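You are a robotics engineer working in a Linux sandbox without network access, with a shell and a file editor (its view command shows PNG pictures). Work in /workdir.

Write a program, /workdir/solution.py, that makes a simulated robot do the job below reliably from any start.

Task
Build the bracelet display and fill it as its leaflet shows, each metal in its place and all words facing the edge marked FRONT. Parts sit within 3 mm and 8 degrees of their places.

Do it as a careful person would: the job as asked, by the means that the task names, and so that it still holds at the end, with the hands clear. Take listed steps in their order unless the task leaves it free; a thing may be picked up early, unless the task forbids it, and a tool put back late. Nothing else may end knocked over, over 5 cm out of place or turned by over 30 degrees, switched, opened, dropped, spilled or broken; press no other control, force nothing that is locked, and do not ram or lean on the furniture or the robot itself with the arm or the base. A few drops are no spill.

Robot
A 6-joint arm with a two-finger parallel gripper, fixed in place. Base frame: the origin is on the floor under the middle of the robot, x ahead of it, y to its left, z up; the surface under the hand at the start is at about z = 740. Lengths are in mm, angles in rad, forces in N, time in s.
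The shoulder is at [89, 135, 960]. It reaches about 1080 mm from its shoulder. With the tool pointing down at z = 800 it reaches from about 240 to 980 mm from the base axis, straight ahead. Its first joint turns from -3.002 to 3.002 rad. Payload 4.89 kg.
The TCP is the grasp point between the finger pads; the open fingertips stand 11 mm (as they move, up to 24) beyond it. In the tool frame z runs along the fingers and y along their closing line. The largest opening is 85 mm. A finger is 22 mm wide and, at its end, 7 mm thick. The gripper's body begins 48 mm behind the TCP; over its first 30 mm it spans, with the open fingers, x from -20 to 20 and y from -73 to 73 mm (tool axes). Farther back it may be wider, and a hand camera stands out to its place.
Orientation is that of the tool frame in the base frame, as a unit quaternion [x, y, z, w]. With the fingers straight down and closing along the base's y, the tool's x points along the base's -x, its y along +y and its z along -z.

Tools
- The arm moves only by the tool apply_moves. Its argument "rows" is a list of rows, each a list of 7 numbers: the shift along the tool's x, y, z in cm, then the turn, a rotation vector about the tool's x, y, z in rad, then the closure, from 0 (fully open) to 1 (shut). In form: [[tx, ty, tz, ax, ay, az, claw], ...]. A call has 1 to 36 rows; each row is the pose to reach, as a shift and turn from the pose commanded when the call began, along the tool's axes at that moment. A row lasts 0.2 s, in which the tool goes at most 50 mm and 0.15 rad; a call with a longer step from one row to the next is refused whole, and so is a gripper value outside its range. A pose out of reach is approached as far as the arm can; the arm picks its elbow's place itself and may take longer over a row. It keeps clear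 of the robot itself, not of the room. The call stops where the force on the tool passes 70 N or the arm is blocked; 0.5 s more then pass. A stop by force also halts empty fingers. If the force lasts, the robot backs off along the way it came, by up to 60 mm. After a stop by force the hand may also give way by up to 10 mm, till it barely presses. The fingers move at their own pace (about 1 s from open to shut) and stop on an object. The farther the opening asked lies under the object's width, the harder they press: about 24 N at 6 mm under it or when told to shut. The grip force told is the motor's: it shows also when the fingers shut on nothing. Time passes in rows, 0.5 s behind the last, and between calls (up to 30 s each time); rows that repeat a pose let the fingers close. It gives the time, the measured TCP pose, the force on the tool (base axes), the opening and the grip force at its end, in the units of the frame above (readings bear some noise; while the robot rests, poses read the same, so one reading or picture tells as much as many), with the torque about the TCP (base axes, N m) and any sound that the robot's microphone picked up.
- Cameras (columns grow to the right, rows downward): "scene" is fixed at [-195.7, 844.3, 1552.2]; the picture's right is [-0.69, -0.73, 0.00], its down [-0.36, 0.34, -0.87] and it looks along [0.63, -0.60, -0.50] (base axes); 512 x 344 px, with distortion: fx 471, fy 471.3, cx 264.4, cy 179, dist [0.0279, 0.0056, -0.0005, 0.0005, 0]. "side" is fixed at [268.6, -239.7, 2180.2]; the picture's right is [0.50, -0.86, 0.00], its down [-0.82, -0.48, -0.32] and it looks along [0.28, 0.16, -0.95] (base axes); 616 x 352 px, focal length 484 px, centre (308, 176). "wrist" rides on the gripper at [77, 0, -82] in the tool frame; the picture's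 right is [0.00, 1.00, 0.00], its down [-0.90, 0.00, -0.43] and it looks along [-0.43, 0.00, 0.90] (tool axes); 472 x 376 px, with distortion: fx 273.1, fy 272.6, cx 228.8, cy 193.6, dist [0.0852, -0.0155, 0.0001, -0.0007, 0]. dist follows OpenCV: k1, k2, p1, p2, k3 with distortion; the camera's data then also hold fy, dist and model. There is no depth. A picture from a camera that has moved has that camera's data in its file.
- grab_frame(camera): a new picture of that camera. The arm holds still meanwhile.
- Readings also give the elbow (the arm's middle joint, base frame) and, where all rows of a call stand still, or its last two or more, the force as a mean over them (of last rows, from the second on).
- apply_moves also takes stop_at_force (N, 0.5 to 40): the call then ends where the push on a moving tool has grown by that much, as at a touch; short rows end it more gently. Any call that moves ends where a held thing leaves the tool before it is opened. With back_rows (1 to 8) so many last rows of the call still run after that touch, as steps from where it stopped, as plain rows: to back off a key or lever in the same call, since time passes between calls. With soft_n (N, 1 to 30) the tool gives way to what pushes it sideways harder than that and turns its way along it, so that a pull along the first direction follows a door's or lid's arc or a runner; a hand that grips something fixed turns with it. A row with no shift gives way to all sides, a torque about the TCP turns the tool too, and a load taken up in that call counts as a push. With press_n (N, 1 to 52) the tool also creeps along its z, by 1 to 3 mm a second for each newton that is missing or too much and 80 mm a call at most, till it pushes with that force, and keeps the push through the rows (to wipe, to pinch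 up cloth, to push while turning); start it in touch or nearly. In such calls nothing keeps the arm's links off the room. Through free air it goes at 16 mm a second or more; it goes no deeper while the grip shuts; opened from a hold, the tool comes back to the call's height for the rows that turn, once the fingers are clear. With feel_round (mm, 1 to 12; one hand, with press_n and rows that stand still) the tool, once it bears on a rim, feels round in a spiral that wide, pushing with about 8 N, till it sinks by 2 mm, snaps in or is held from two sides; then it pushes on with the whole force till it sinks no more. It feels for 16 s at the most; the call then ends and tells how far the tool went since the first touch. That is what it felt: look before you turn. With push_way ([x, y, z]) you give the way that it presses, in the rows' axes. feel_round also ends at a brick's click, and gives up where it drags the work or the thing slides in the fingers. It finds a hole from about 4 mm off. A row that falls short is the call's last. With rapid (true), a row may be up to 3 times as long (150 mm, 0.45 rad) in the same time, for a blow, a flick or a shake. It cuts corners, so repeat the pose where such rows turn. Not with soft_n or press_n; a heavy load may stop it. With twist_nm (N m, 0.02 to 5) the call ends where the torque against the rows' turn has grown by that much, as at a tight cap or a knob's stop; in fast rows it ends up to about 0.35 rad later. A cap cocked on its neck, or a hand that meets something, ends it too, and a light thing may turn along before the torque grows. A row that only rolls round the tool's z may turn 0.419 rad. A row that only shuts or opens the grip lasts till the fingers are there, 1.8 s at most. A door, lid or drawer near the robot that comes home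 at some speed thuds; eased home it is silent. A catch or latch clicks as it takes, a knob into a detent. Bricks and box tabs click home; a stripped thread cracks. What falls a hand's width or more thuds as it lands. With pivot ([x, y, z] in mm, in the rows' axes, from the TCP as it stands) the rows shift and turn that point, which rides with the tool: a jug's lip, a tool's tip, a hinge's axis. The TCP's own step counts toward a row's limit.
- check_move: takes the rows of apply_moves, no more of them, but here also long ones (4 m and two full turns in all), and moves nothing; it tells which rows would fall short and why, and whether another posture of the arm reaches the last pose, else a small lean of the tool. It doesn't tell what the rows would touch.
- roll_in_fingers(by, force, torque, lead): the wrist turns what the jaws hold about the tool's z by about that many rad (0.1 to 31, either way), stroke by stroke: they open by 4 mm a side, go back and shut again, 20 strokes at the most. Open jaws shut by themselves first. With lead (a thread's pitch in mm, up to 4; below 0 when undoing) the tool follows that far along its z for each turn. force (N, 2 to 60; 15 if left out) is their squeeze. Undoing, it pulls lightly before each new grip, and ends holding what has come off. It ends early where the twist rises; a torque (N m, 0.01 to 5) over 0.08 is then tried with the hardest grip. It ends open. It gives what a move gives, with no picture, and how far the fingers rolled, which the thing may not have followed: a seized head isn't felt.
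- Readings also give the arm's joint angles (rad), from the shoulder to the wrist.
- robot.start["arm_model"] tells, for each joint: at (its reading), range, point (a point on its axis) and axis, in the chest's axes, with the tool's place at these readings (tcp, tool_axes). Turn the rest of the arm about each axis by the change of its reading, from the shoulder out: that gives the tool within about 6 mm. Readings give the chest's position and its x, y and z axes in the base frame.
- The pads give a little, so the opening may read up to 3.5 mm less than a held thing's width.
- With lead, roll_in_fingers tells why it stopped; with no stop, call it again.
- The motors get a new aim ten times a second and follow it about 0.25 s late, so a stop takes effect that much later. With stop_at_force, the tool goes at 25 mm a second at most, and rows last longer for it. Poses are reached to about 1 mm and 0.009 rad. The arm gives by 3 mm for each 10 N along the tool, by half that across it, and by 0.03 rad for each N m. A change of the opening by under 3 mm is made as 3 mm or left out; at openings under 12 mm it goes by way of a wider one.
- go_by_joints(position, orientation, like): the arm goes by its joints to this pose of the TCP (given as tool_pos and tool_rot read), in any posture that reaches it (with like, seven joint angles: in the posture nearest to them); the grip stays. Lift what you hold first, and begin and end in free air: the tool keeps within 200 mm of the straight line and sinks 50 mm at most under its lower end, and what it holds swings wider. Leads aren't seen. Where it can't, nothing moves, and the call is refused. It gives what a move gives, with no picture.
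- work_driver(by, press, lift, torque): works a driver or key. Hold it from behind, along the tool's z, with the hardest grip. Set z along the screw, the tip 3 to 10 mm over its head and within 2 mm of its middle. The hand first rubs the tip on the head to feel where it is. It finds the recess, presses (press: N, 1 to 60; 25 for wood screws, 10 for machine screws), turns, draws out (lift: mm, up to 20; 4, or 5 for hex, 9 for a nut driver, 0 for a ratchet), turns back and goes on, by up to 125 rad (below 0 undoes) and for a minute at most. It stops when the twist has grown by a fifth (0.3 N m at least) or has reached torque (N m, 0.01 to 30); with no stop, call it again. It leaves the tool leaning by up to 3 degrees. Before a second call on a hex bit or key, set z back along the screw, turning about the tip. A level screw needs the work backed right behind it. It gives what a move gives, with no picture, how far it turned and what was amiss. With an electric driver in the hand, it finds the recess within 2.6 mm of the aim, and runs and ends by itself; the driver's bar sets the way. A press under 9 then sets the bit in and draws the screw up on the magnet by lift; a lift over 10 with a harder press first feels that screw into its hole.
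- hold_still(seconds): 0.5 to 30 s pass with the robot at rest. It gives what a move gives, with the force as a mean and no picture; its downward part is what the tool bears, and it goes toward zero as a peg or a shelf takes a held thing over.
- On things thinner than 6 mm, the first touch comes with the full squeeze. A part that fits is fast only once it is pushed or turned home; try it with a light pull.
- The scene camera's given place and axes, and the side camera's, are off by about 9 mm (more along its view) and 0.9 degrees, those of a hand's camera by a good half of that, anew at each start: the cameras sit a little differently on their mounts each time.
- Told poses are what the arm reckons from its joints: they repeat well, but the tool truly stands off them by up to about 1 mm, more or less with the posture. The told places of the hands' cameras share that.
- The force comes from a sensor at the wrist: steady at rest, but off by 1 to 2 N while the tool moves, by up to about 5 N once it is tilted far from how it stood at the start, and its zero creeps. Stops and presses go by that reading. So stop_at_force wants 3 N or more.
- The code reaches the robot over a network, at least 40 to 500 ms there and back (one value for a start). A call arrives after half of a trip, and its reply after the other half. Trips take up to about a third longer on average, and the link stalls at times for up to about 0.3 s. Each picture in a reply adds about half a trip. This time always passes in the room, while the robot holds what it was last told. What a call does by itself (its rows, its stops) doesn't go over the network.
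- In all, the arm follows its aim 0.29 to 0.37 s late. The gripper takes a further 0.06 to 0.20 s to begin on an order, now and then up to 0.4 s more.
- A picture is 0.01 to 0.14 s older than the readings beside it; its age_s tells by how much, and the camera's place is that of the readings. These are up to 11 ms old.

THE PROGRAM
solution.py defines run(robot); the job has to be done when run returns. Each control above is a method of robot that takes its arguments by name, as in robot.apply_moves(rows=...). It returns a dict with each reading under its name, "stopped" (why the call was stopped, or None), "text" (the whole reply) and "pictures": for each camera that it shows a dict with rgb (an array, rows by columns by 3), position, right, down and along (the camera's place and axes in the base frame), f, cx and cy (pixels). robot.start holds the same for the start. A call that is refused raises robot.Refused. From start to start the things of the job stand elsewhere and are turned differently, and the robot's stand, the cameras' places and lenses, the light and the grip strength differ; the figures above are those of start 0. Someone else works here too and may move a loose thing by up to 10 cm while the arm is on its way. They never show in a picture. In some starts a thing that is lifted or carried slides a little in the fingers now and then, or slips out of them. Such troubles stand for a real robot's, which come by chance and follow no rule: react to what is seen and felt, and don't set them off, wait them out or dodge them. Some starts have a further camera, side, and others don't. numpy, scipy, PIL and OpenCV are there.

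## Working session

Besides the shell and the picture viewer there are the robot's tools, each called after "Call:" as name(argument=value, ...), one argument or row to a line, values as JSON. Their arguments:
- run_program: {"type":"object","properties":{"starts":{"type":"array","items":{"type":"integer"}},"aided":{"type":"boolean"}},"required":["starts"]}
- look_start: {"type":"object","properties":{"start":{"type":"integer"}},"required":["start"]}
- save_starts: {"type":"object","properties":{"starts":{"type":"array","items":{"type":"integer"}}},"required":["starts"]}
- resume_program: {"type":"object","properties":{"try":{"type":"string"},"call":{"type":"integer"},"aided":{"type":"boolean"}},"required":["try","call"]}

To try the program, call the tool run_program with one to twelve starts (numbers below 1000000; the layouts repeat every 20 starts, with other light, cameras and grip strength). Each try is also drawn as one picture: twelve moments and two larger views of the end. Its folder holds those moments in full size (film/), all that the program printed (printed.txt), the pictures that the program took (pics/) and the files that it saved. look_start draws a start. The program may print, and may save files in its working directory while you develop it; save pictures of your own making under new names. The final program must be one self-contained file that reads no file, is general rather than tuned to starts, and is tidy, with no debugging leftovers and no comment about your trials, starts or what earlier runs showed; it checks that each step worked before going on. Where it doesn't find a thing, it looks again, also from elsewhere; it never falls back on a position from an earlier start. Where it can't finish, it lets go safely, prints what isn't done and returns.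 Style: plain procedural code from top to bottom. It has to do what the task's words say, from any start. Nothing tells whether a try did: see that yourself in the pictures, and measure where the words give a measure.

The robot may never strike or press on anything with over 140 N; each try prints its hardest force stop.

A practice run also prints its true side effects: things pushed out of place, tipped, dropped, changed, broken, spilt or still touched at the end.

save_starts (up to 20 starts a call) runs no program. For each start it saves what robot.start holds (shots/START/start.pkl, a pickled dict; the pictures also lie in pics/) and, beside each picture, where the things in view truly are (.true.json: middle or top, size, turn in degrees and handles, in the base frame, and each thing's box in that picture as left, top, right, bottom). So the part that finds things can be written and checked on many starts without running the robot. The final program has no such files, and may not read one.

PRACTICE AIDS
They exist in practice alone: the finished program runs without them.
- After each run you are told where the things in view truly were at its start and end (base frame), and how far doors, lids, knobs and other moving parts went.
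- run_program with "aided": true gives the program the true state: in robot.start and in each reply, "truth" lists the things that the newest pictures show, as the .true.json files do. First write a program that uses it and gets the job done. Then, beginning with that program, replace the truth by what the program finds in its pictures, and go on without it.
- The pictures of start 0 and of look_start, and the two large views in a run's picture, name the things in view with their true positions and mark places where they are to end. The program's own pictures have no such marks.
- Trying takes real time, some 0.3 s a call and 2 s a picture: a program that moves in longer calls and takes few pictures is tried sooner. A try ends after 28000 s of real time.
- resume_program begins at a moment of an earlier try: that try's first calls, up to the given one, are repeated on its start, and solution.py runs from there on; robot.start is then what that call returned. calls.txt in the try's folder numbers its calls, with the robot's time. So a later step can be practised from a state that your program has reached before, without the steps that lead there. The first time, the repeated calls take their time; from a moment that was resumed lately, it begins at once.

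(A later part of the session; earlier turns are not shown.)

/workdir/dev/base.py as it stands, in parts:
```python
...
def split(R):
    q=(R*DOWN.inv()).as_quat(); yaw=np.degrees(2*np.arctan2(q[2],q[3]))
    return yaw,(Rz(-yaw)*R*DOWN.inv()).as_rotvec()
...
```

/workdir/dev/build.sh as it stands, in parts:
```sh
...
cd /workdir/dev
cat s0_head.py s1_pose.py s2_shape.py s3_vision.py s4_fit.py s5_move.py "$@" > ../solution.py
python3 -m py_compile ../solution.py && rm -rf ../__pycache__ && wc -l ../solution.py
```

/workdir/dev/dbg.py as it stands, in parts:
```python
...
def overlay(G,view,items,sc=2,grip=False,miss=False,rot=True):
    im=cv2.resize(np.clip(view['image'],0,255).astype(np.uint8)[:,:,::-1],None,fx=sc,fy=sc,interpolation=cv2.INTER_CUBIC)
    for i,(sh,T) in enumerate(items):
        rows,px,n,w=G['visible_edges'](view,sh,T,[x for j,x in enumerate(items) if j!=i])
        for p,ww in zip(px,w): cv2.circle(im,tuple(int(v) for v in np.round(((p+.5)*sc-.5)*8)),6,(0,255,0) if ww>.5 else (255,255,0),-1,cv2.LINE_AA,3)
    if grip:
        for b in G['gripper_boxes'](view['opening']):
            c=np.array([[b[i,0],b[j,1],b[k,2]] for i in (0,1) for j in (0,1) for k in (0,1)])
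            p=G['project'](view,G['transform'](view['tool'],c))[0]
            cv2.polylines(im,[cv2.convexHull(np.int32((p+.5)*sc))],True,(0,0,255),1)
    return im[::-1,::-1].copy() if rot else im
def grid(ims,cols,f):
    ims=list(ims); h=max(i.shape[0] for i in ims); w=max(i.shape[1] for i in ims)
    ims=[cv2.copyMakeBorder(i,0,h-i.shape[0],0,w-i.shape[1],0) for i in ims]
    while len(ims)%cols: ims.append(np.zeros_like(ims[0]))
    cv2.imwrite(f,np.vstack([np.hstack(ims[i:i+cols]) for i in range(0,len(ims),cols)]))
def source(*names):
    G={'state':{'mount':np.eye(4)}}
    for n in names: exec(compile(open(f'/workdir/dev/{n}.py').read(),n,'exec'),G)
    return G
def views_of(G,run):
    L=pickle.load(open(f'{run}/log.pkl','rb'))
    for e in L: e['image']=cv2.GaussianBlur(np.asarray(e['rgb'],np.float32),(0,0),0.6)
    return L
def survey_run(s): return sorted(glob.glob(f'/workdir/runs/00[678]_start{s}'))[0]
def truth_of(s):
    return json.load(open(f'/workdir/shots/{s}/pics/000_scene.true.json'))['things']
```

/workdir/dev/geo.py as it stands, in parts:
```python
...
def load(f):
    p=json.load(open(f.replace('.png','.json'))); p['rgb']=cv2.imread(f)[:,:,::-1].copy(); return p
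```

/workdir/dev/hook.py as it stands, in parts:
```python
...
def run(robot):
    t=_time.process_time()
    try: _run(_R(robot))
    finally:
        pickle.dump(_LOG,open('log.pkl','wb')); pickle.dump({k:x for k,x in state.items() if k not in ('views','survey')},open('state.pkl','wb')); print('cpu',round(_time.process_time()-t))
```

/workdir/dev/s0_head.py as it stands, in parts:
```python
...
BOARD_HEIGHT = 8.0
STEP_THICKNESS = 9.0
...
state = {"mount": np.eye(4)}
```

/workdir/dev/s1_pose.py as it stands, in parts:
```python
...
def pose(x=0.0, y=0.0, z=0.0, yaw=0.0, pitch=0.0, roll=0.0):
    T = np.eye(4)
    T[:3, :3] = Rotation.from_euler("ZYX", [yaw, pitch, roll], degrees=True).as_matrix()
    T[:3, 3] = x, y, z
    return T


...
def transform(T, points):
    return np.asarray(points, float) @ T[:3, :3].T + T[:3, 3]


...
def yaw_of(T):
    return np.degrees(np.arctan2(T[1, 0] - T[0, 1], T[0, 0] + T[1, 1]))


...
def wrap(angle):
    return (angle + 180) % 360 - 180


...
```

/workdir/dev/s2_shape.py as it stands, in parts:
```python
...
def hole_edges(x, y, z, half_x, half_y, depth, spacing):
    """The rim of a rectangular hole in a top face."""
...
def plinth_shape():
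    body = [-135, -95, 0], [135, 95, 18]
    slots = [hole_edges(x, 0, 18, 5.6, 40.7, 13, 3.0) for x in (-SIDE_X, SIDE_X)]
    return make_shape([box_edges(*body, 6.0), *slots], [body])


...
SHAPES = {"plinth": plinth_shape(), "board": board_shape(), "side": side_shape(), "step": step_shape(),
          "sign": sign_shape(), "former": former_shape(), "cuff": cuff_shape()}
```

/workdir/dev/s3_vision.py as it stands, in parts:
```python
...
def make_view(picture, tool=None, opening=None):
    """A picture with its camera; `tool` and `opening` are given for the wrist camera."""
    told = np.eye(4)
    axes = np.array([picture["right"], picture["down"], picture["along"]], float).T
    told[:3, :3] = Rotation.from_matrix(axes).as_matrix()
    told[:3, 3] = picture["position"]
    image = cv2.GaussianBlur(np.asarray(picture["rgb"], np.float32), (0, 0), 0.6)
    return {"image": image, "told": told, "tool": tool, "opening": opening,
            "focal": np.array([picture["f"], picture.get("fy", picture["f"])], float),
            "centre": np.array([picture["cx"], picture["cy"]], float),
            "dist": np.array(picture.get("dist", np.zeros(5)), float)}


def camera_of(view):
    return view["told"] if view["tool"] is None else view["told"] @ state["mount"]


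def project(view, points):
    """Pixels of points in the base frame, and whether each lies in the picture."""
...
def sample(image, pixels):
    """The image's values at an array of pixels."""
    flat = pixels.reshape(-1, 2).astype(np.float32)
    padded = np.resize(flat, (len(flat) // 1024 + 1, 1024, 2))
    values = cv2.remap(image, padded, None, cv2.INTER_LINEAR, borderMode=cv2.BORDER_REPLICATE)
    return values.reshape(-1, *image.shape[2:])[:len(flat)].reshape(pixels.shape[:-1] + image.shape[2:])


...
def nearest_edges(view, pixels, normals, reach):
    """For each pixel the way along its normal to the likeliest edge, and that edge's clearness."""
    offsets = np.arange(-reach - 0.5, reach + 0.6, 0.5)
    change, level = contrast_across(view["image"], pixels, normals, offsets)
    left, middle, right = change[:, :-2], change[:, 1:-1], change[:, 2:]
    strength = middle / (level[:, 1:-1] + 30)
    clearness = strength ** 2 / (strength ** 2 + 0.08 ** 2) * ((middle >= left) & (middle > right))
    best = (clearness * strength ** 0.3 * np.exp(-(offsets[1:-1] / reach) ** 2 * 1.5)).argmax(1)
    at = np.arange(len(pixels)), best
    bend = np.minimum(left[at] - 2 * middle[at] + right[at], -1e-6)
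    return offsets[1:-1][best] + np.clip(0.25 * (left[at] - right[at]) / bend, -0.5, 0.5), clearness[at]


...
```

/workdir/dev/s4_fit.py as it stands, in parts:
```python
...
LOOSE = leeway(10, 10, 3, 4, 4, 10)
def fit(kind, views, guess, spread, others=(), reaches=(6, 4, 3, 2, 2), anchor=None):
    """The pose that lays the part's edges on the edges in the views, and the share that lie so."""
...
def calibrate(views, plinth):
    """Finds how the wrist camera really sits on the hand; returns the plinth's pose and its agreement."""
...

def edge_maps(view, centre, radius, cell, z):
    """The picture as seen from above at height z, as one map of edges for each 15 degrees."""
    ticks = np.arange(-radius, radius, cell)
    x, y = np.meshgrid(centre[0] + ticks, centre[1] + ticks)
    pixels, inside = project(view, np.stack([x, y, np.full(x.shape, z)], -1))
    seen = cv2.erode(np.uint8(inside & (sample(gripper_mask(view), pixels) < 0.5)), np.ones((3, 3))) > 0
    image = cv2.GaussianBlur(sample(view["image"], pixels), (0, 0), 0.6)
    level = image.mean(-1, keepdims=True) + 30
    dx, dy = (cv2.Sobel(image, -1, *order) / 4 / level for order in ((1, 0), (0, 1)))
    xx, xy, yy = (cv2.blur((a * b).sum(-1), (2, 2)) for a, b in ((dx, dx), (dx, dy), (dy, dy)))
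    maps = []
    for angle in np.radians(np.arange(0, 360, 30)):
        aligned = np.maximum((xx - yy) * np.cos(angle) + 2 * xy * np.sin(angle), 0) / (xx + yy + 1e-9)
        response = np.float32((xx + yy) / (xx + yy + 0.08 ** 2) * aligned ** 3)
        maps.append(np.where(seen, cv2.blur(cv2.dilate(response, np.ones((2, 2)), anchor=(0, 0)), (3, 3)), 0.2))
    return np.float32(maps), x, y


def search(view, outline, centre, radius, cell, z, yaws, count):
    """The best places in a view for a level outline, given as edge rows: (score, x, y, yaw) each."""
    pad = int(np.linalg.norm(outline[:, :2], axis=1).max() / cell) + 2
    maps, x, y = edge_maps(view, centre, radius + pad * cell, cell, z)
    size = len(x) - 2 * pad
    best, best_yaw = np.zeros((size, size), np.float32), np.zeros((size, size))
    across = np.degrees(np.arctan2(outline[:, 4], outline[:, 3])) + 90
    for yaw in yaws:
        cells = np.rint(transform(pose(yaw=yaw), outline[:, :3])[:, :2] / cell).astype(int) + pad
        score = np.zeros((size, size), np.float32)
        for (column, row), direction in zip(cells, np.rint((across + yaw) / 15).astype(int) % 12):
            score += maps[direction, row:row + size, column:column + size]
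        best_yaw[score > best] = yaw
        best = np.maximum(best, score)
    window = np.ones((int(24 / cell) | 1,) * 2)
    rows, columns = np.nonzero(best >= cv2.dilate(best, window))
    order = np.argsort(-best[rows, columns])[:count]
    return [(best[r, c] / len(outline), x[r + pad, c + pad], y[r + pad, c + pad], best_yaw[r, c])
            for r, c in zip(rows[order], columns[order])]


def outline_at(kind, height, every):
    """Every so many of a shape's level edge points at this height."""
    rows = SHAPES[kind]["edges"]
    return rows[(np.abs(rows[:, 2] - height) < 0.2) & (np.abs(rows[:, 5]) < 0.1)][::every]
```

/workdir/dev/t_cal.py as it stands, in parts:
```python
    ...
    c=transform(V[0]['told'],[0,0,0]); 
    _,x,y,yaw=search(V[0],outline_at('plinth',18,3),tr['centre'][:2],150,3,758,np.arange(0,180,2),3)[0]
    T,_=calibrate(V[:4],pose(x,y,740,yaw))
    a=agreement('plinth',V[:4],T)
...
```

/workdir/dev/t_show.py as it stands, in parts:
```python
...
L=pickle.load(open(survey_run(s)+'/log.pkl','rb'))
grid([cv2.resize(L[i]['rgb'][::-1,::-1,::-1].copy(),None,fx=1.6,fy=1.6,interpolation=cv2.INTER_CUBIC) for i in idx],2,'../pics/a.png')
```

```bash
cd /workdir/dev; python3 - <<'E'
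s=open('s3_vision.py').read()
s=s.replace('''    image = cv2.GaussianBlur(np.asarray(picture["rgb"], np.float32), (0, 0), 0.6)
    return {"image": image, "told": told,''','''    light = 400 * (np.asarray(picture["rgb"], np.float32) / 255) ** 2.2
    return {"image": cv2.GaussianBlur(light, (0, 0), 0.6), "told": told,''')
s=s.replace('''[picture["cx"], picture["cy"]], float),''','''[picture["cx"], picture["cy"]], float) - 0.5,''')
s=s.replace('''    strength = middle / (level[:, 1:-1] + 30)
    clearness = strength ** 2 / (strength ** 2 + 0.08 ** 2)''','''    strength = middle / (level[:, 1:-1] + 4)
    clearness = strength ** 2 / (strength ** 2 + 0.2 ** 2)''')
open('s3_vision.py','w').write(s)
s=open('s2_shape.py').read()
s=s.replace("body = [-135, -95, 0], [135, 95, 18]","body = [-134.8, -94.8, 0], [134.8, 94.8, 17.8]").replace("hole_edges(x, 0, 18, 5.6, 40.7, 13, 3.0)","hole_edges(x, 0, 17.8, 5.8, 40.9, 13, 3.0)")
open('s2_shape.py','w').write(s)
s=open('s4_fit.py').read()
s=s.replace("level = image.mean(-1, keepdims=True) + 30","level = image.mean(-1, keepdims=True) + 4").replace("(xx + yy + 0.08 ** 2)","(xx + yy + 0.2 ** 2)")
a=s.index('def search(')
s=s[:a]+'''def search(view, kind, centre, radius, z, count, cell=2.0):
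    """The likeliest poses in a view for an upright part whose origin is at height z."""
    rows, yaw_step, yaw_range = OUTLINES[kind]
    pad = int(np.linalg.norm(rows[:, :2], axis=1).max() / cell) + 2
    ticks = np.arange(-int(radius / cell) - pad, int(radius / cell) + pad + 1) * cell
    x, y = np.meshgrid(centre[0] + ticks, centre[1] + ticks)
    maps = {height: edge_maps(view, x, y, z + height) for height in set(rows[:, 2])}
    size = len(ticks) - 2 * pad
    best, best_yaw = np.zeros((size, size), np.float32), np.zeros((size, size))
    across = np.degrees(np.arctan2(rows[:, 4], rows[:, 3])) + 90
    for yaw in np.arange(0, yaw_range, yaw_step):
        cells = np.rint(transform(pose(yaw=yaw), rows[:, :3])[:, :2] / cell).astype(int) + pad
        directions = np.rint((across + yaw) / 15).astype(int) % 12
        score = np.zeros((size, size), np.float32)
        for (i, j), height, direction in zip(cells, rows[:, 2], directions):
            score += maps[height][direction, j:j + size, i:i + size]
        best_yaw[score > best] = yaw
        best = np.maximum(best, score)
    peaks = np.argwhere(best >= cv2.dilate(best, np.ones((int(24 / cell) | 1,) * 2)))
    peaks = peaks[np.argsort(-best[tuple(peaks.T)])[:count]]
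    return [(best[j, i] / len(rows), pose(x[j + pad, i + pad], y[j + pad, i + pad], z, best_yaw[j, i]))
            for j, i in peaks]


def level_edges(kind, heights, every):
    """Every so many of a shape's level edge points at these heights."""
    rows = SHAPES[kind]["edges"]
    return rows[np.isin(rows[:, 2], heights) & (np.abs(rows[:, 5]) < 0.1)][::every]


# What each kind is searched by: its edge points, and the step and the range of its turn.
OUTLINES = {"plinth": (level_edges("plinth", [17.8], 3), 2, 180),
            "board": (level_edges("board", [BOARD_HEIGHT], 2), 2, 180),
            "side": (level_edges("side", [26, 33.8, 62, 69.8, 114.8], 3), 3, 360),
            "step": (level_edges("step", [STEP_THICKNESS], 4), 2, 180),
            "sign": (level_edges("sign", [0, 44], 6), 2, 180),
            "former": (level_edges("former", [0, 21.8], 3), 15, 180),
            "cuff": (level_edges("cuff", [15], 3), 15, 360)}
'''
s=s.replace('''def edge_maps(view, centre, radius, cell, z):
    """The picture as seen from above at height z, as one map of edges for each 15 degrees."""
    ticks = np.arange(-radius, radius, cell)
    x, y = np.meshgrid(centre[0] + ticks, centre[1] + ticks)
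''','''def edge_maps(view, x, y, z):
    """The picture as seen from above on a grid at height z, as one map of edges for each 15 degrees."""
''').replace("    return np.float32(maps), x, y","    return np.float32(maps)")
open('s4_fit.py','w').write(s)
s=open('dbg.py').read()
s=s.replace("np.clip(view['image'],0,255).astype(np.uint8)[:,:,::-1]","view['rgb'][:,:,::-1].copy()")
s=s.replace("""    for e in L: e['image']=cv2.GaussianBlur(np.asarray(e['rgb'],np.float32),(0,0),0.6)
""","""    for e in L:
        e['image']=cv2.GaussianBlur(400*(np.asarray(e['rgb'],np.float32)/255)**2.2,(0,0),0.6)
        if int(os.path.basename(run.rstrip('/'))[:3])<=8: e['centre']=e['centre']-.5
""")
open('dbg.py','w').write(s)
s=open('t_cal.py').read()
s=s.replace("_,x,y,yaw=search(V[0],outline_at('plinth',18,3),tr['centre'][:2],150,3,758,np.arange(0,180,2),3)[0]","_,T=search(V[0],'plinth',tr['centre'][:2],150,740,3,3.)[0]").replace("calibrate(V[:4],pose(x,y,740,yaw))","calibrate(V[:9],T)")
open('t_cal.py','w').write(s)
E
python3 t_cal.py | cut -c1-140
cat > t_find.py <<'E'
from dbg import *
import time
G=source('s0_head','s1_pose','s2_shape','s3_vision','s4_fit'); globals().update({k:v for k,v in G.items() if not k.startswith('__')})
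cal=pickle.load(open('cal.pkl','rb'))
kind=sys.argv[1]; Z={'side':764,'step':758,'sign':752,'former':744,'cuff':744,'board':740}[kind]
H={'side':51.5,'step':8.5,'sign':22,'former':13,'cuff':7.5,'board':4}[kind]
name={'side':'stepped side','step':'display step','former':'former','cuff':'wide cuff'}.get(kind,'zz')
for s in map(int,sys.argv[2].split(',')) if len(sys.argv)>2 else range(20):
    V=views_of(G,survey_run(s))[:9]; P,state['mount']=cal[s]; t0=time.time()
    tr=[t for t in truth_of(s) if name in t['name']]
    found=[]
    for v in ([V[4]] if kind in('side','step','sign') else V[6:9]):
        C=camera_of(v); c=C[:3,3]+C[:3,2]*(760-C[2,3])/C[2,2]
        for sc,T in search(v,kind,c,330,Z,4 if kind in('side','step','sign') else 9):
            if any(np.linalg.norm(T[:2,3]-f[2][:2,3])<12 and f[0]>.5 for f in found): continue
            T,a=fit(kind,V,T,LOOSE,[(SHAPES['plinth'],P)])
            found.append((a,sc,T))
    found.sort(key=lambda f:-f[0]); keep=[]
    for f in found:
        if all(np.linalg.norm(f[2][:2,3]-k[2][:2,3])>25 for k in keep): keep.append(f)
    o=[]
    for a,sc,T in keep[:8]:
        c=transform(T,[0,0,H]); d=[np.linalg.norm(c-t['centre']) for t in tr]
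        o.append(f"{a:.2f}/{sc:.2f}"+(f"[{min(d):.0f},{wrap(yaw_of(T)-tr[np.argmin(d)]['yaw']):.0f}]" if d and min(d)<30 else '[-]'))
    print(s,' '.join(o),round(time.time()-t0,1))
E
python3 t_find.py side; python3 t_find.py step;  python3 t_find.py sign
```

```text
{'name': 'display plinth', 'centre': [667.0, -17.0, 749.0], 'size': [270.0, 190.0, 18.0], 'yaw': -169.0, 'tilt': 0, 'foot_top_z': [740.0, 75
0 [-0.33 -0.45 -0.15] -0.3 0.68 [ 0.08  2.88 -8.55  0.27 -0.32  0.29] [ 9.5  63.38] [ 36.53 103.06] 2.5
1 [-0.29 -0.14 -0.09] -0.2 0.73 [-4.16  3.55 -0.85  0.73 -0.04 -0.02] [ 6.49 35.56] [24.02 52.76] 2.8
2 [-1.25 -0.55 -0.  ] 0.1 0.66 [-2.04  8.77  7.53 -0.23  0.04  0.44] [53.19  4.97] [73.32  8.3 ] 2.6
3 [ 0.66  0.46 -0.05] 0.3 0.72 [ 2.7   0.78 -3.3  -0.24  0.47 -0.21] [73.52  9.6 ] [111.76  36.94] 2.4
4 [ 0.44  0.17 -0.06] 0.3 0.73 [-2.88 -1.62 -6.   -0.42  0.07  0.29] [ 7.67 58.63] [28.   79.81] 2.5
5 [0.54 0.93 0.01] -0.2 0.76 [-0.67  6.13 -0.41 -0.04 -0.23  0.6 ] [ 6.67 44.37] [31.82 75.67] 3.4
6 [-0.14  0.24 -0.07] 0.4 0.73 [-1.34  0.83  6.13 -0.07 -0.34  0.12] [105.55  10.46] [175.03  40.54] 3.1
7 [-0.03  0.08 -0.  ] 0.3 0.7 [ 0.53  1.78  8.85  0.    0.03 -0.17] [ 8.87 39.76] [26.23 66.62] 2.6
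8 [-0.42 -0.57 -0.03] -0.0 0.76 [ 0.15 -4.   -7.31 -0.07  0.09 -0.35] [11.37 54.63] [39.1  81.91] 2.6
9 [ 0.11 -0.29 -0.02] 0.2 0.78 [ 4.51  0.8  -3.29 -0.28  0.18 -0.02] [ 9.26 62.48] [30.8  98.03] 3.0
10 [-0.6   0.4  -0.03] -0.4 0.71 [-2.23  2.99  2.65  0.28  0.16 -0.38] [ 8.8  44.79] [22.74 53.02] 2.4
11 [-0.73  0.04 -0.02] -0.2 0.73 [ 3.88  5.   -2.71 -0.14  0.28 -0.61] [104.23  16.69] [160.28  64.92] 2.4
12 [-0.84 -0.74 -0.04] -0.6 0.75 [-2.52 -3.55  0.86 -0.11 -0.33  0.28] [ 7.98 55.08] [22.16 56.94] 2.5
13 [ 1.32 -0.99 -0.06] -0.4 0.73 [-2.79  4.65 -1.72  0.03  0.1  -0.23] [ 8.48 37.46] [26.68 54.53] 2.5
14 [-0.49 -0.42 -0.06] -0.1 0.74 [-4.18  1.32  0.35  0.69  0.15 -0.15] [10.52 53.04] [28.18 72.5 ] 2.7
15 [ 0.43 -0.02  0.  ] -0.1 0.78 [ 0.88 -3.07  7.79 -0.64  0.15 -0.08] [ 6.58 49.31] [23.68 60.02] 2.7
16 [ 1.68 -0.39  0.02] -0.3 0.79 [ 1.99  0.39 -6.53  0.18  0.26 -0.04] [ 9.21 95.9 ] [ 39.27 155.08] 2.5
17 [ 0.17 -0.48  0.  ] 0.0 0.72 [ 4.56  4.2   6.63 -0.06  0.13 -0.18] [11.13 88.55] [ 59.29 151.34] 2.5
18 [-0.   -0.1  -0.02] 0.2 0.73 [ 1.55  0.46  3.82  0.4  -0.29 -0.02] [104.48  20.75] [188.83  54.34] 2.5
19 [ 0.65 -0.13 -0.07] -0.4 0.73 [ 0.97  0.88 -7.8  -0.18 -0.21 -0.16] [12.34 63.81] [37.89 96.  ] 2.5
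0 0.64/0.52[0,0] 0.61/0.58[1,0] 0.07/0.53[-] 0.9
1 0.65/0.54[1,-0] 0.64/0.57[0,-0] 0.16/0.54[-] 0.10/0.56[-] 1.0
2 0.66/0.63[3,0] 0.62/0.62[2,-0] 0.16/0.52[-] 0.11/0.53[-] 1.0
3 0.68/0.57[1,-0] 0.66/0.58[1,-0] 0.24/0.55[-] 0.13/0.56[-] 0.9
4 0.72/0.67[1,-0] 0.67/0.72[1,0] 0.19/0.54[-] 0.16/0.57[-] 0.9
5 0.64/0.65[1,0] 0.60/0.68[1,-0] 0.19/0.57[-] 0.11/0.57[-] 0.9
6 0.67/0.65[1,0] 0.66/0.64[1,0] 0.17/0.52[-] 0.12/0.53[-] 0.9
7 0.56/0.61[0,-0] 0.15/0.56[-] 0.09/0.55[-] 0.08/0.55[-] 0.9
8 0.67/0.63[0,-0] 0.67/0.65[1,-0] 0.16/0.55[-] 0.12/0.58[-] 0.8
9 0.63/0.54[1,-1] 0.62/0.55[1,-0] 0.17/0.51[30,-170] 0.12/0.51[-] 0.8
10 0.66/0.54[1,-0] 0.65/0.57[1,-0] 0.19/0.53[-] 0.11/0.57[-] 0.8
11 0.72/0.68[1,-0] 0.70/0.60[1,-0] 0.18/0.56[-] 0.14/0.56[-] 0.8
12 0.67/0.57[1,0] 0.66/0.66[0,0] 0.12/0.52[-] 0.10/0.54[-] 0.8
13 0.66/0.65[2,-0] 0.65/0.64[2,-0] 0.17/0.55[-] 0.16/0.53[-] 0.8
14 0.61/0.59[1,0] 0.60/0.65[1,1] 0.16/0.56[-] 0.15/0.55[-] 0.9
15 0.64/0.66[0,0] 0.17/0.60[-] 0.16/0.59[-] 0.9
16 0.63/0.56[1,-0] 0.61/0.64[2,-0] 0.19/0.55[-] 0.8
17 0.66/0.62[1,-0] 0.62/0.55[1,-0] 0.14/0.55[-] 0.8
18 0.72/0.62[1,0] 0.70/0.64[1,0] 0.10/0.57[-] 0.8
19 0.74/0.64[1,-0] 0.63/0.69[1,0] 0.19/0.57[-] 0.13/0.56[-] 0.8
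0 0.52/0.56[1,-180] 0.49/0.57[0,-180] 0.17/0.46[-] 0.08/0.46[-] 0.6
1 0.52/0.57[1,180] 0.46/0.63[1,180] 0.19/0.53[-] 0.11/0.48[-] 0.5
2 0.56/0.65[1,-180] 0.24/0.45[-] 0.24/0.47[-] 0.16/0.45[-] 0.5
3 0.54/0.56[1,180] 0.51/0.60[1,-180] 0.19/0.51[-] 0.18/0.55[-] 0.5
4 0.60/0.60[0,180] 0.55/0.61[1,-180] 0.22/0.57[-] 0.22/0.59[-] 0.6
5 0.50/0.58[1,-180] 0.49/0.63[1,180] 0.20/0.61[-] 0.5
6 0.57/0.60[1,-180] 0.18/0.48[-] 0.15/0.47[-] 0.6
7 0.46/0.57[0,180] 0.46/0.52[1,-180] 0.15/0.53[-] 0.5
8 0.53/0.62[1,180] 0.51/0.66[1,180] 0.15/0.50[-] 0.15/0.54[-] 0.5
9 0.60/0.56[1,179] 0.55/0.60[1,180] 0.22/0.51[-] 0.18/0.47[-] 0.5
10 0.59/0.55[1,180] 0.52/0.60[0,180] 0.21/0.51[-] 0.5
11 0.57/0.65[2,180] 0.22/0.52[-] 0.19/0.49[-] 0.19/0.49[-] 0.6
12 0.56/0.49[1,-180] 0.54/0.62[1,-180] 0.23/0.48[-] 0.15/0.48[-] 0.5
13 0.50/0.61[2,-180] 0.47/0.52[2,-180] 0.15/0.50[-] 0.13/0.49[-] 0.5
14 0.53/0.63[1,-179] 0.53/0.64[1,-179] 0.17/0.53[-] 0.16/0.54[-] 0.5
15 0.57/0.60[1,-180] 0.57/0.65[1,180] 0.22/0.54[-] 0.16/0.55[-] 0.6
16 0.59/0.64[1,-180] 0.59/0.56[1,-180] 0.28/0.53[-] 0.18/0.51[-] 0.5
17 0.53/0.59[1,-180] 0.50/0.55[1,-180] 0.19/0.51[-] 0.18/0.48[26,179] 0.5
18 0.57/0.56[1,-180] 0.49/0.58[1,-180] 0.19/0.52[-] 0.10/0.52[-] 0.5
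19 0.57/0.59[0,180] 0.28/0.60[-] 0.27/0.59[-] 0.6
0 0.46/0.77[-] 0.12/0.86[-] 0.11/0.73[-] 0.7
1 0.65/0.83[-] 0.32/0.72[-] 0.14/0.70[-] 0.12/0.72[-] 0.5
2 0.28/0.75[-] 0.17/0.73[-] 0.13/0.90[-] 0.5
3 0.63/0.85[-] 0.17/0.69[-] 0.14/0.89[-] 0.6
4 0.74/0.87[-] 0.35/0.78[-] 0.18/0.71[-] 0.13/0.72[-] 0.6
5 0.36/0.88[-] 0.29/0.84[-] 0.15/0.82[-] 0.5
6 0.77/0.78[-] 0.29/0.75[-] 0.18/0.72[-] 0.12/0.89[-] 0.5
7 0.56/0.81[-] 0.16/0.80[-] 0.15/0.80[-] 0.5
8 0.45/0.82[-] 0.16/0.69[-] 0.15/0.74[-] 0.15/0.88[-] 0.5
9 0.54/0.76[-] 0.28/0.65[-] 0.14/0.64[-] 0.12/0.87[-] 0.5
10 0.69/0.83[-] 0.19/0.81[-] 0.19/0.73[-] 0.15/0.81[-] 0.5
11 0.67/0.78[-] 0.36/0.93[-] 0.16/0.78[-] 0.09/0.74[-] 0.5
12 0.74/0.80[-] 0.46/0.77[-] 0.20/0.68[-] 0.10/0.89[-] 0.5
13 0.52/0.80[-] 0.14/0.73[-] 0.11/0.71[-] 0.11/0.68[-] 0.8
14 0.56/0.82[-] 0.24/0.71[-] 0.16/0.69[-] 0.13/0.83[-] 0.7
15 0.71/0.82[-] 0.17/0.88[-] 0.5
16 0.58/0.75[-] 0.18/0.75[-] 0.16/0.86[-] 0.5
17 0.71/0.81[-] 0.13/0.85[-] 0.10/0.75[-] 0.5
18 0.75/0.84[-] 0.22/0.82[-] 0.09/0.71[-] 0.7
19 0.64/0.86[-] 0.28/0.73[-] 0.26/0.74[-] 0.7
```

```bash
cd /workdir/dev; cat > t_map.py <<'E'
from dbg import *
G=source('s0_head','s1_pose','s2_shape','s3_vision','s4_fit'); globals().update({k:v for k,v in G.items() if not k.startswith('__')})
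cal=pickle.load(open('cal.pkl','rb')); ims=[]
for s,i in ((7,4),(2,4),(7,6)):
    v=views_of(G,survey_run(s))[i]; P,state['mount']=cal[s]
    C=camera_of(v); c=C[:3,3]+C[:3,2]*(760-C[2,3])/C[2,2]
    t=np.arange(-330,330,2.); x,y=np.meshgrid(c[0]+t,c[1]+t)
    m=edge_maps(v,x,y,765).max(0)
    px,_=project(v,np.stack([x,y,x*0+765],-1))
    ims.append(cv2.resize(np.vstack([sample(v['rgb'],px)[...,::-1],np.repeat(np.uint8(m*255)[...,None],3,2)]),None,fx=1.4,fy=1.4))
grid(ims,3,'../pics/a.png')
E
python3 t_map.py
```

```text
(no output)
```

View /workdir/pics/a.png

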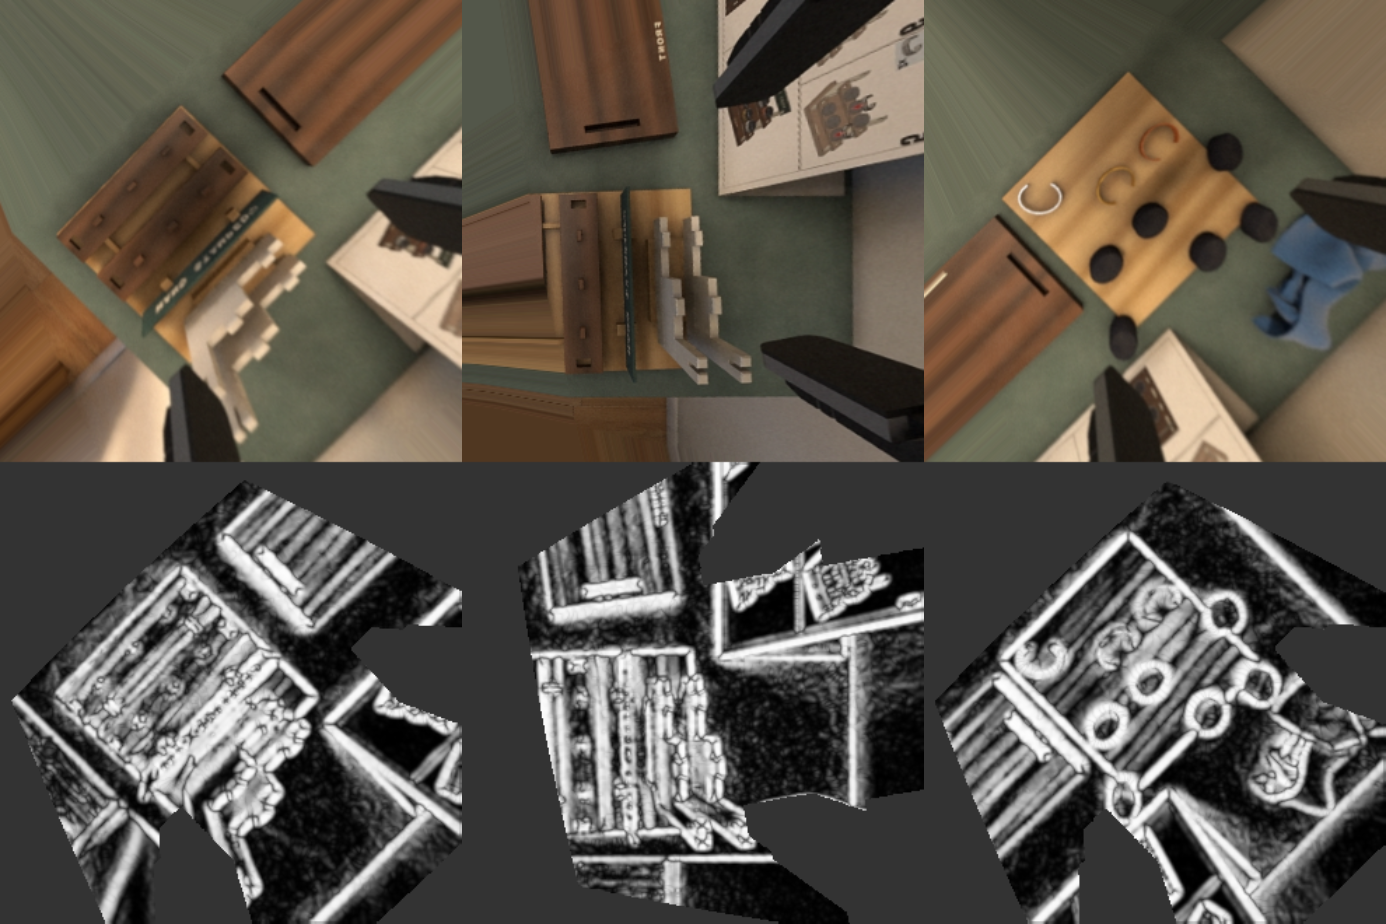

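```bash
cd /workdir/dev; python3 - <<'E'
s=open('s4_fit.py').read()
a=s.index("    image = cv2.GaussianBlur(sample(view"); b=s.index("    return np.float32(maps)")
s=s[:a]+'''    image = np.log(cv2.GaussianBlur(sample(view["image"], pixels), (0, 0), 0.5) + 6)
    dx, dy = (cv2.Sobel(image, -1, *order) / 4 for order in ((1, 0), (0, 1)))
    xx, xy, yy = ((a * b).sum(-1) for a, b in ((dx, dx), (dx, dy), (dy, dy)))
    change = np.sqrt(xx + yy)
    ridge = np.maximum(change - cv2.GaussianBlur(change, (0, 0), 1.5), 0)
    clearness, maps = ridge ** 2 / (ridge ** 2 + 0.05 ** 2), []
    for angle in np.radians(np.arange(0, 360, 30)):
        aligned = np.maximum((xx - yy) * np.cos(angle) + 2 * xy * np.sin(angle), 0) / (xx + yy + 1e-9)
        response = cv2.GaussianBlur(np.float32(clearness * aligned ** 3), (0, 0), 0.9)
        maps.append(np.where(seen, np.minimum(1.6 * response, 1), 0.15))
'''+s[b:]
open('s4_fit.py','w').write(s)
E
python3 t_map.py; sed -i 's/4 if kind in(.side.,.step.,.sign.) else 9/8 if kind in("side","step","sign") else 10/; s/keep\[:8\]/keep[:4 if kind in("side","step","sign") else 8]/' t_find.py; for k in side step sign former cuff; do python3 t_find.py $k; done
```

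```text
0 0.64/0.51[0,0] 0.61/0.56[1,0] 0.21/0.38[-] 0.11/0.41[-] 1.3
1 0.65/0.53[1,-0] 0.65/0.55[1,-1] 0.21/0.41[-] 0.18/0.37[-] 1.1
2 0.66/0.59[3,0] 0.62/0.56[2,-0] 0.17/0.41[-] 0.16/0.42[-] 1.1
3 0.68/0.55[1,-0] 0.66/0.57[1,-0] 0.30/0.41[-] 0.15/0.41[-] 1.6
4 0.72/0.66[1,-0] 0.67/0.71[1,0] 0.22/0.40[-] 0.20/0.37[-] 1.1
5 0.64/0.64[1,0] 0.60/0.66[1,-0] 0.22/0.45[-] 0.18/0.47[-] 1.0
6 0.67/0.62[1,0] 0.66/0.59[1,0] 0.17/0.39[-] 0.15/0.39[-] 1.0
7 0.56/0.60[0,-0] 0.54/0.47[0,-0] 0.18/0.37[-] 0.14/0.38[-] 1.0
8 0.67/0.64[0,-0] 0.67/0.64[1,-0] 0.19/0.42[-] 0.14/0.39[-] 1.0
9 0.63/0.48[1,-1] 0.62/0.54[1,-1] 0.21/0.36[-] 0.20/0.37[-] 1.1
10 0.66/0.54[1,-0] 0.65/0.57[1,-0] 0.28/0.39[-] 0.27/0.39[-] 1.2
11 0.72/0.65[1,-0] 0.70/0.53[1,-0] 0.18/0.41[-] 0.18/0.45[30,179] 1.0
12 0.67/0.56[1,0] 0.66/0.64[0,0] 0.22/0.38[-] 0.21/0.43[-] 1.0
13 0.66/0.63[2,-0] 0.64/0.62[2,-0] 0.18/0.39[-] 0.15/0.38[-] 1.0
14 0.61/0.56[1,0] 0.60/0.63[1,0] 0.20/0.39[-] 0.18/0.41[-] 1.0
15 0.68/0.58[0,-0] 0.64/0.65[0,0] 0.27/0.49[-] 0.23/0.48[-] 1.1
16 0.63/0.53[1,-0] 0.62/0.61[2,-0] 0.18/0.42[-] 0.15/0.41[-] 1.1
17 0.66/0.61[1,-0] 0.62/0.54[1,-0] 0.24/0.43[-] 0.23/0.43[-] 1.2
18 0.72/0.63[1,0] 0.70/0.64[1,0] 0.20/0.46[-] 0.19/0.42[-] 1.3
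19 0.74/0.60[1,-0] 0.63/0.66[1,0] 0.18/0.39[-] 0.18/0.40[-] 1.2
0 0.54/0.47[1,-180] 0.49/0.49[0,-180] 0.20/0.34[-] 0.20/0.31[-] 1.0
1 0.52/0.46[1,180] 0.46/0.56[1,180] 0.27/0.36[-] 0.25/0.35[-] 0.8
2 0.56/0.58[1,-180] 0.35/0.33[-] 0.28/0.35[-] 0.25/0.34[-] 0.7
3 0.54/0.46[1,180] 0.51/0.54[1,-180] 0.31/0.33[-] 0.29/0.32[-] 0.8
4 0.59/0.48[0,180] 0.55/0.51[1,-180] 0.23/0.44[-] 0.22/0.44[-] 0.8
5 0.49/0.56[1,180] 0.49/0.46[1,-180] 0.23/0.46[-] 0.17/0.39[-] 0.9
6 0.57/0.33[1,-180] 0.56/0.53[1,-180] 0.25/0.36[26,-180] 0.17/0.33[-] 0.8
7 0.46/0.48[0,180] 0.46/0.42[1,-180] 0.21/0.36[-] 0.19/0.37[-] 0.8
8 0.53/0.53[1,180] 0.51/0.55[1,180] 0.23/0.36[-] 0.22/0.38[-] 0.9
9 0.60/0.48[1,179] 0.55/0.51[1,180] 0.24/0.34[-] 0.21/0.35[-] 0.9
10 0.59/0.45[1,180] 0.52/0.52[0,180] 0.26/0.40[-] 0.25/0.38[-] 0.8
11 0.57/0.56[2,180] 0.34/0.38[-] 0.22/0.33[-] 0.20/0.39[-] 1.0
12 0.56/0.42[1,-180] 0.54/0.52[1,-180] 0.28/0.34[-] 0.23/0.37[-] 0.8
13 0.50/0.55[2,-180] 0.47/0.45[2,-180] 0.20/0.34[-] 0.16/0.35[-] 0.8
14 0.53/0.59[1,-179] 0.53/0.55[1,-179] 0.27/0.35[-] 0.25/0.39[-] 0.8
15 0.57/0.47[1,-180] 0.57/0.56[1,180] 0.22/0.42[-] 0.21/0.38[-] 1.0
16 0.59/0.54[1,180] 0.59/0.48[1,-180] 0.28/0.37[-] 0.22/0.34[-] 0.8
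17 0.53/0.51[1,-180] 0.50/0.46[1,-180] 0.39/0.33[-] 0.25/0.34[-] 0.8
18 0.57/0.44[1,-180] 0.45/0.49[1,180] 0.24/0.38[-] 0.24/0.41[-] 0.8
19 0.57/0.48[1,180] 0.51/0.49[1,-180] 0.25/0.47[-] 0.24/0.42[-] 0.9
0 0.68/0.59[-] 0.11/0.69[-] 0.11/0.53[-] 0.10/0.50[-] 0.8
1 0.65/0.62[-] 0.49/0.54[-] 0.32/0.57[-] 0.32/0.47[-] 0.9
2 0.69/0.52[-] 0.29/0.51[-] 0.23/0.54[-] 0.21/0.64[-] 0.8
3 0.50/0.66[-] 0.20/0.48[-] 0.14/0.43[-] 0.14/0.71[-] 0.8
4 0.74/0.66[-] 0.35/0.62[-] 0.31/0.49[-] 0.25/0.46[-] 1.0
5 0.36/0.69[-] 0.34/0.48[-] 0.31/0.52[-] 0.29/0.70[-] 1.2
6 0.77/0.60[-] 0.45/0.57[-] 0.37/0.66[-] 0.28/0.57[-] 0.9
7 0.66/0.52[-] 0.44/0.58[-] 0.38/0.53[-] 0.25/0.51[-] 0.7
8 0.60/0.63[-] 0.37/0.52[-] 0.34/0.55[-] 0.25/0.50[-] 0.8
9 0.49/0.50[-] 0.27/0.53[-] 0.19/0.49[-] 0.16/0.55[-] 0.7
10 0.69/0.68[-] 0.27/0.43[-] 0.20/0.55[-] 0.20/0.43[-] 0.7
11 0.67/0.53[-] 0.61/0.50[-] 0.34/0.47[-] 0.31/0.88[-] 0.7
12 0.63/0.57[-] 0.60/0.66[-] 0.48/0.73[-] 0.26/0.45[-] 0.7
13 0.53/0.58[-] 0.44/0.49[-] 0.36/0.60[-] 0.16/0.50[-] 0.8
14 0.57/0.59[-] 0.31/0.52[-] 0.24/0.57[-] 0.23/0.52[-] 0.8
15 0.45/0.59[-] 0.29/0.52[-] 0.19/0.49[-] 0.17/0.75[-] 0.8
16 0.58/0.44[-] 0.36/0.62[-] 0.32/0.61[-] 0.16/0.60[-] 0.8
17 0.63/0.72[-] 0.33/0.67[-] 0.32/0.63[-] 0.22/0.68[-] 0.8
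18 0.75/0.70[-] 0.27/0.42[-] 0.17/0.42[-] 0.16/0.68[-] 0.8
19 0.73/0.51[-] 0.64/0.74[-] 0.28/0.53[-] 0.23/0.47[-] 0.7
0 0.57/0.57[1,-180] 0.56/0.58[1,-180] 0.54/0.59[0,-180] 0.53/0.59[1,-178] 0.51/0.56[0,1] 0.50/0.78[0,-178] 0.34/0.40[-] 0.34/0.39[-] 1.5
1 0.58/0.56[1,1] 0.56/0.60[0,180] 0.52/0.56[1,180] 0.51/0.60[0,179] 0.50/0.71[1,0] 0.46/0.31[3,5] 0.32/0.49[-] 0.29/0.50[-] 1.4
2 0.59/0.54[3,179] 0.58/0.59[2,-0] 0.56/0.57[2,180] 0.56/0.54[2,179] 0.55/0.50[2,-0] 0.51/0.58[2,-178] 0.35/0.46[-] 0.33/0.46[-] 1.2
3 0.61/0.56[1,-179] 0.59/0.55[0,180] 0.58/0.62[1,1] 0.57/0.57[1,-180] 0.56/0.58[1,179] 0.55/0.61[0,180] 0.41/0.36[-] 0.38/0.43[-] 1.3
4 0.62/0.58[1,179] 0.61/0.58[1,179] 0.59/0.60[1,180] 0.58/0.55[1,1] 0.53/0.65[1,-0] 0.47/0.52[1,178] 0.33/0.33[-] 0.33/0.38[-] 1.6
5 0.57/0.56[1,-179] 0.55/0.55[1,179] 0.54/0.57[1,-0] 0.54/0.60[1,-180] 0.52/0.56[1,180] 0.51/0.58[1,180] 0.34/0.34[-] 0.30/0.43[-] 1.3
6 0.65/0.55[0,180] 0.64/0.60[1,-0] 0.63/0.58[0,180] 0.61/0.55[0,179] 0.61/0.57[0,180] 0.60/0.57[1,180] 0.38/0.51[-] 0.34/0.41[-] 1.2
7 0.53/0.59[0,179] 0.52/0.58[0,179] 0.50/0.60[1,179] 0.41/0.47[-] 0.41/0.50[1,6] 0.38/0.47[3,-1] 0.36/0.43[1,-174] 0.33/0.41[-] 1.5
8 0.60/0.63[1,-180] 0.59/0.57[0,-180] 0.55/0.61[0,180] 0.53/0.59[1,-0] 0.51/0.59[1,-179] 0.47/0.56[2,178] 0.32/0.39[-] 0.31/0.26[-] 1.3
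9 0.55/0.58[1,-179] 0.55/0.55[0,179] 0.54/0.60[1,179] 0.53/0.59[0,-179] 0.50/0.65[1,179] 0.38/0.48[1,-8] 0.35/0.43[-] 0.32/0.44[-] 1.4
10 0.59/0.59[1,-180] 0.59/0.57[2,0] 0.58/0.59[1,180] 0.57/0.58[1,179] 0.56/0.59[1,-2] 0.52/0.59[1,179] 0.45/0.48[-] 0.35/0.44[-] 1.2
11 0.61/0.57[2,180] 0.61/0.57[1,-179] 0.58/0.56[1,-179] 0.58/0.60[1,180] 0.51/0.59[1,-180] 0.41/0.38[3,-4] 0.37/0.32[-] 0.33/0.45[-] 1.4
12 0.59/0.54[1,180] 0.56/0.59[1,180] 0.55/0.59[1,179] 0.46/0.54[2,176] 0.42/0.53[2,-180] 0.40/0.40[-] 0.36/0.48[3,-1] 0.34/0.39[-] 1.6
13 0.56/0.59[1,179] 0.56/0.62[1,180] 0.55/0.61[2,-0] 0.55/0.55[2,180] 0.51/0.58[1,179] 0.43/0.39[-] 0.40/0.58[3,-177] 0.31/0.47[-] 1.6
14 0.58/0.62[1,-179] 0.57/0.59[1,180] 0.54/0.59[1,179] 0.53/0.56[1,1] 0.52/0.60[1,180] 0.49/0.74[1,-180] 0.36/0.40[-] 0.35/0.40[-] 1.5
15 0.78/0.46[-] 0.60/0.60[1,-0] 0.60/0.59[1,179] 0.59/0.58[1,-180] 0.57/0.61[0,-179] 0.54/0.57[1,180] 0.52/0.54[1,178] 0.36/0.45[-] 1.3
16 0.55/0.57[2,-180] 0.52/0.60[2,179] 0.52/0.57[2,-179] 0.49/0.65[1,178] 0.45/0.46[-] 0.39/0.54[2,7] 0.37/0.51[4,176] 0.36/0.43[-] 1.9
17 0.62/0.57[1,-180] 0.60/0.43[0,-2] 0.59/0.62[0,180] 0.58/0.58[1,-179] 0.56/0.55[1,178] 0.43/0.42[1,-3] 0.29/0.44[-] 0.28/0.44[-] 1.7
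18 0.62/0.59[0,179] 0.62/0.59[1,-180] 0.62/0.59[1,179] 0.62/0.60[0,180] 0.60/0.56[0,179] 0.55/0.58[1,-179] 0.34/0.55[-] 0.30/0.48[-] 1.2
19 0.58/0.57[1,179] 0.56/0.62[1,-180] 0.54/0.64[1,-1] 0.53/0.62[0,180] 0.51/0.60[1,-180] 0.37/0.43[2,-0] 0.34/0.42[-] 0.30/0.29[-] 1.4
0 0.50/0.51[2,1] 0.46/0.67[3,-1] 0.41/0.61[5,-1] 0.40/0.58[-] 0.39/0.84[-] 0.38/0.66[3,-1] 0.38/0.81[2,-2] 0.28/0.40[-] 1.7
1 0.56/0.71[-] 0.49/0.79[2,-1] 0.42/0.69[2,6] 0.39/0.49[4,1] 0.38/0.52[2,5] 0.37/0.90[-] 0.36/0.79[-] 0.33/0.50[-] 1.6
2 0.61/0.83[3,-3] 0.46/0.58[3,3] 0.45/0.60[2,7] 0.41/0.71[4,8] 0.40/0.60[2,2] 0.34/0.86[-] 0.32/0.80[-] 0.32/0.39[-] 1.6
3 0.75/0.80[3,0] 0.53/0.70[2,0] 0.48/0.69[3,1] 0.48/0.64[-] 0.42/0.76[2,0] 0.38/0.49[4,2] 0.34/0.92[-] 0.26/0.70[-] 1.6
4 0.73/0.83[3,-0] 0.61/0.84[1,1] 0.49/0.66[2,-5] 0.48/0.57[-] 0.48/0.68[3,0] 0.45/0.65[5,-1] 0.43/0.87[-] 0.41/0.86[-] 1.6
5 0.43/0.67[3,9] 0.41/0.70[-] 0.37/0.82[-] 0.37/0.94[-] 0.36/0.74[4,6] 0.35/0.63[5,11] 0.31/0.63[4,1] 0.29/0.47[-] 1.8
6 0.60/0.85[2,-2] 0.58/0.69[-] 0.54/0.65[2,1] 0.54/0.69[3,0] 0.38/0.90[-] 0.38/0.62[3,6] 0.37/0.63[5,11] 0.32/0.89[-] 1.7
7 0.41/0.58[-] 0.38/0.69[3,-3] 0.37/0.82[-] 0.37/0.62[5,-2] 0.34/0.84[2,-2] 0.31/0.76[3,-0] 0.29/0.67[-] 0.26/0.52[-] 1.6
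8 0.55/0.59[3,2] 0.50/0.64[3,-2] 0.46/0.62[-] 0.39/0.81[-] 0.39/0.82[3,3] 0.39/0.70[3,4] 0.38/0.67[-] 0.30/0.82[-] 1.6
9 0.48/0.65[3,2] 0.47/0.72[3,-1] 0.46/0.69[4,9] 0.44/0.65[5,-3] 0.39/0.82[3,1] 0.37/0.79[-] 0.36/0.87[-] 0.31/0.41[-] 1.6
10 0.91/0.55[3,-2] 0.56/0.75[3,1] 0.54/0.42[-] 0.48/0.65[4,3] 0.41/0.82[1,9] 0.41/0.67[2,-6] 0.36/0.66[-] 0.34/0.66[-] 1.6
11 0.53/0.64[-] 0.52/0.69[2,-1] 0.51/0.67[4,8] 0.46/0.63[3,-0] 0.45/0.79[3,2] 0.32/0.73[-] 0.32/0.70[-] 0.29/0.86[-] 1.4
12 0.83/0.77[-] 0.57/0.77[1,-0] 0.56/0.63[2,1] 0.48/0.63[3,2] 0.44/0.76[2,-3] 0.43/0.84[2,0] 0.37/0.83[-] 0.30/0.68[-] 1.5
13 0.53/0.77[3,-0] 0.51/0.59[2,1] 0.46/0.83[3,6] 0.45/0.82[-] 0.43/0.60[3,1] 0.36/0.75[2,-4] 0.35/0.91[-] 0.30/0.46[-] 1.6
14 0.62/0.58[3,-0] 0.47/0.41[2,-0] 0.45/0.62[4,-1] 0.43/0.77[2,-2] 0.38/0.94[-] 0.36/0.72[4,10] 0.35/0.83[-] 0.28/0.77[-] 1.7
15 0.69/0.72[-] 0.58/0.56[2,1] 0.47/0.77[1,-0] 0.45/0.66[2,-2] 0.43/0.56[4,-178] 0.35/0.90[-] 0.32/0.43[-] 0.27/0.86[-] 1.6
16 0.76/0.70[-] 0.61/0.50[3,-1] 0.47/0.60[3,4] 0.46/0.62[4,3] 0.45/0.79[3,2] 0.42/0.74[4,-1] 0.38/0.91[-] 0.37/0.71[-] 1.7
17 0.55/0.62[-] 0.48/0.67[3,2] 0.39/0.81[4,-7] 0.34/0.67[-] 0.32/0.86[-] 0.31/0.59[3,-1] 0.31/0.54[5,-29] 0.27/0.63[7,11] 1.6
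18 0.55/0.59[3,-5] 0.43/0.73[4,-5] 0.41/0.73[2,2] 0.40/0.76[4,1] 0.36/0.84[-] 0.36/0.79[-] 0.31/0.68[7,8] 0.26/0.41[-] 1.7
19 0.64/0.68[-] 0.54/0.53[1,1] 0.45/0.62[3,-3] 0.40/0.77[4,-1] 0.37/0.82[-] 0.36/0.76[-] 0.33/0.38[-] 0.33/0.82[-] 1.5
```

```bash
cd /workdir/dev; cat > t_fing.py <<'E'
from dbg import *
G=source('s0_head','s1_pose','s2_shape','s3_vision','s4_fit'); globals().update({k:v for k,v in G.items() if not k.startswith('__')})
cal=pickle.load(open('cal.pkl','rb')); ims=[]
s=18
V=views_of(G,survey_run(s)); v=V[9]; P,state['mount']=cal[s]
g=np.uint8(255*(v['rgb']/255.)**0.55)
for X in (11,7,-7):
    y,z=np.meshgrid(np.arange(25,90,1/7.),np.arange(-70,20,1/7.))
    px,_=project(v,transform(v['tool'],np.stack([y*0+X,y,z],-1)))
    im=sample(g,px)[...,::-1].copy()
    for yy in range(30,90,10): cv2.line(im,((yy-25)*7,0),((yy-25)*7,700),(0,255,0),1); cv2.putText(im,str(yy),((yy-25)*7,12),0,.4,(0,0,255))
    for zz in range(-60,20,10): cv2.line(im,(0,(zz+70)*7),(500,(zz+70)*7),(0,255,0),1); cv2.putText(im,str(zz),(0,(zz+70)*7),0,.4,(0,0,255))
    ims.append(im)
grid(ims,3,'../pics/a.png')
E
python3 t_fing.py
```

```text
(no output)
```

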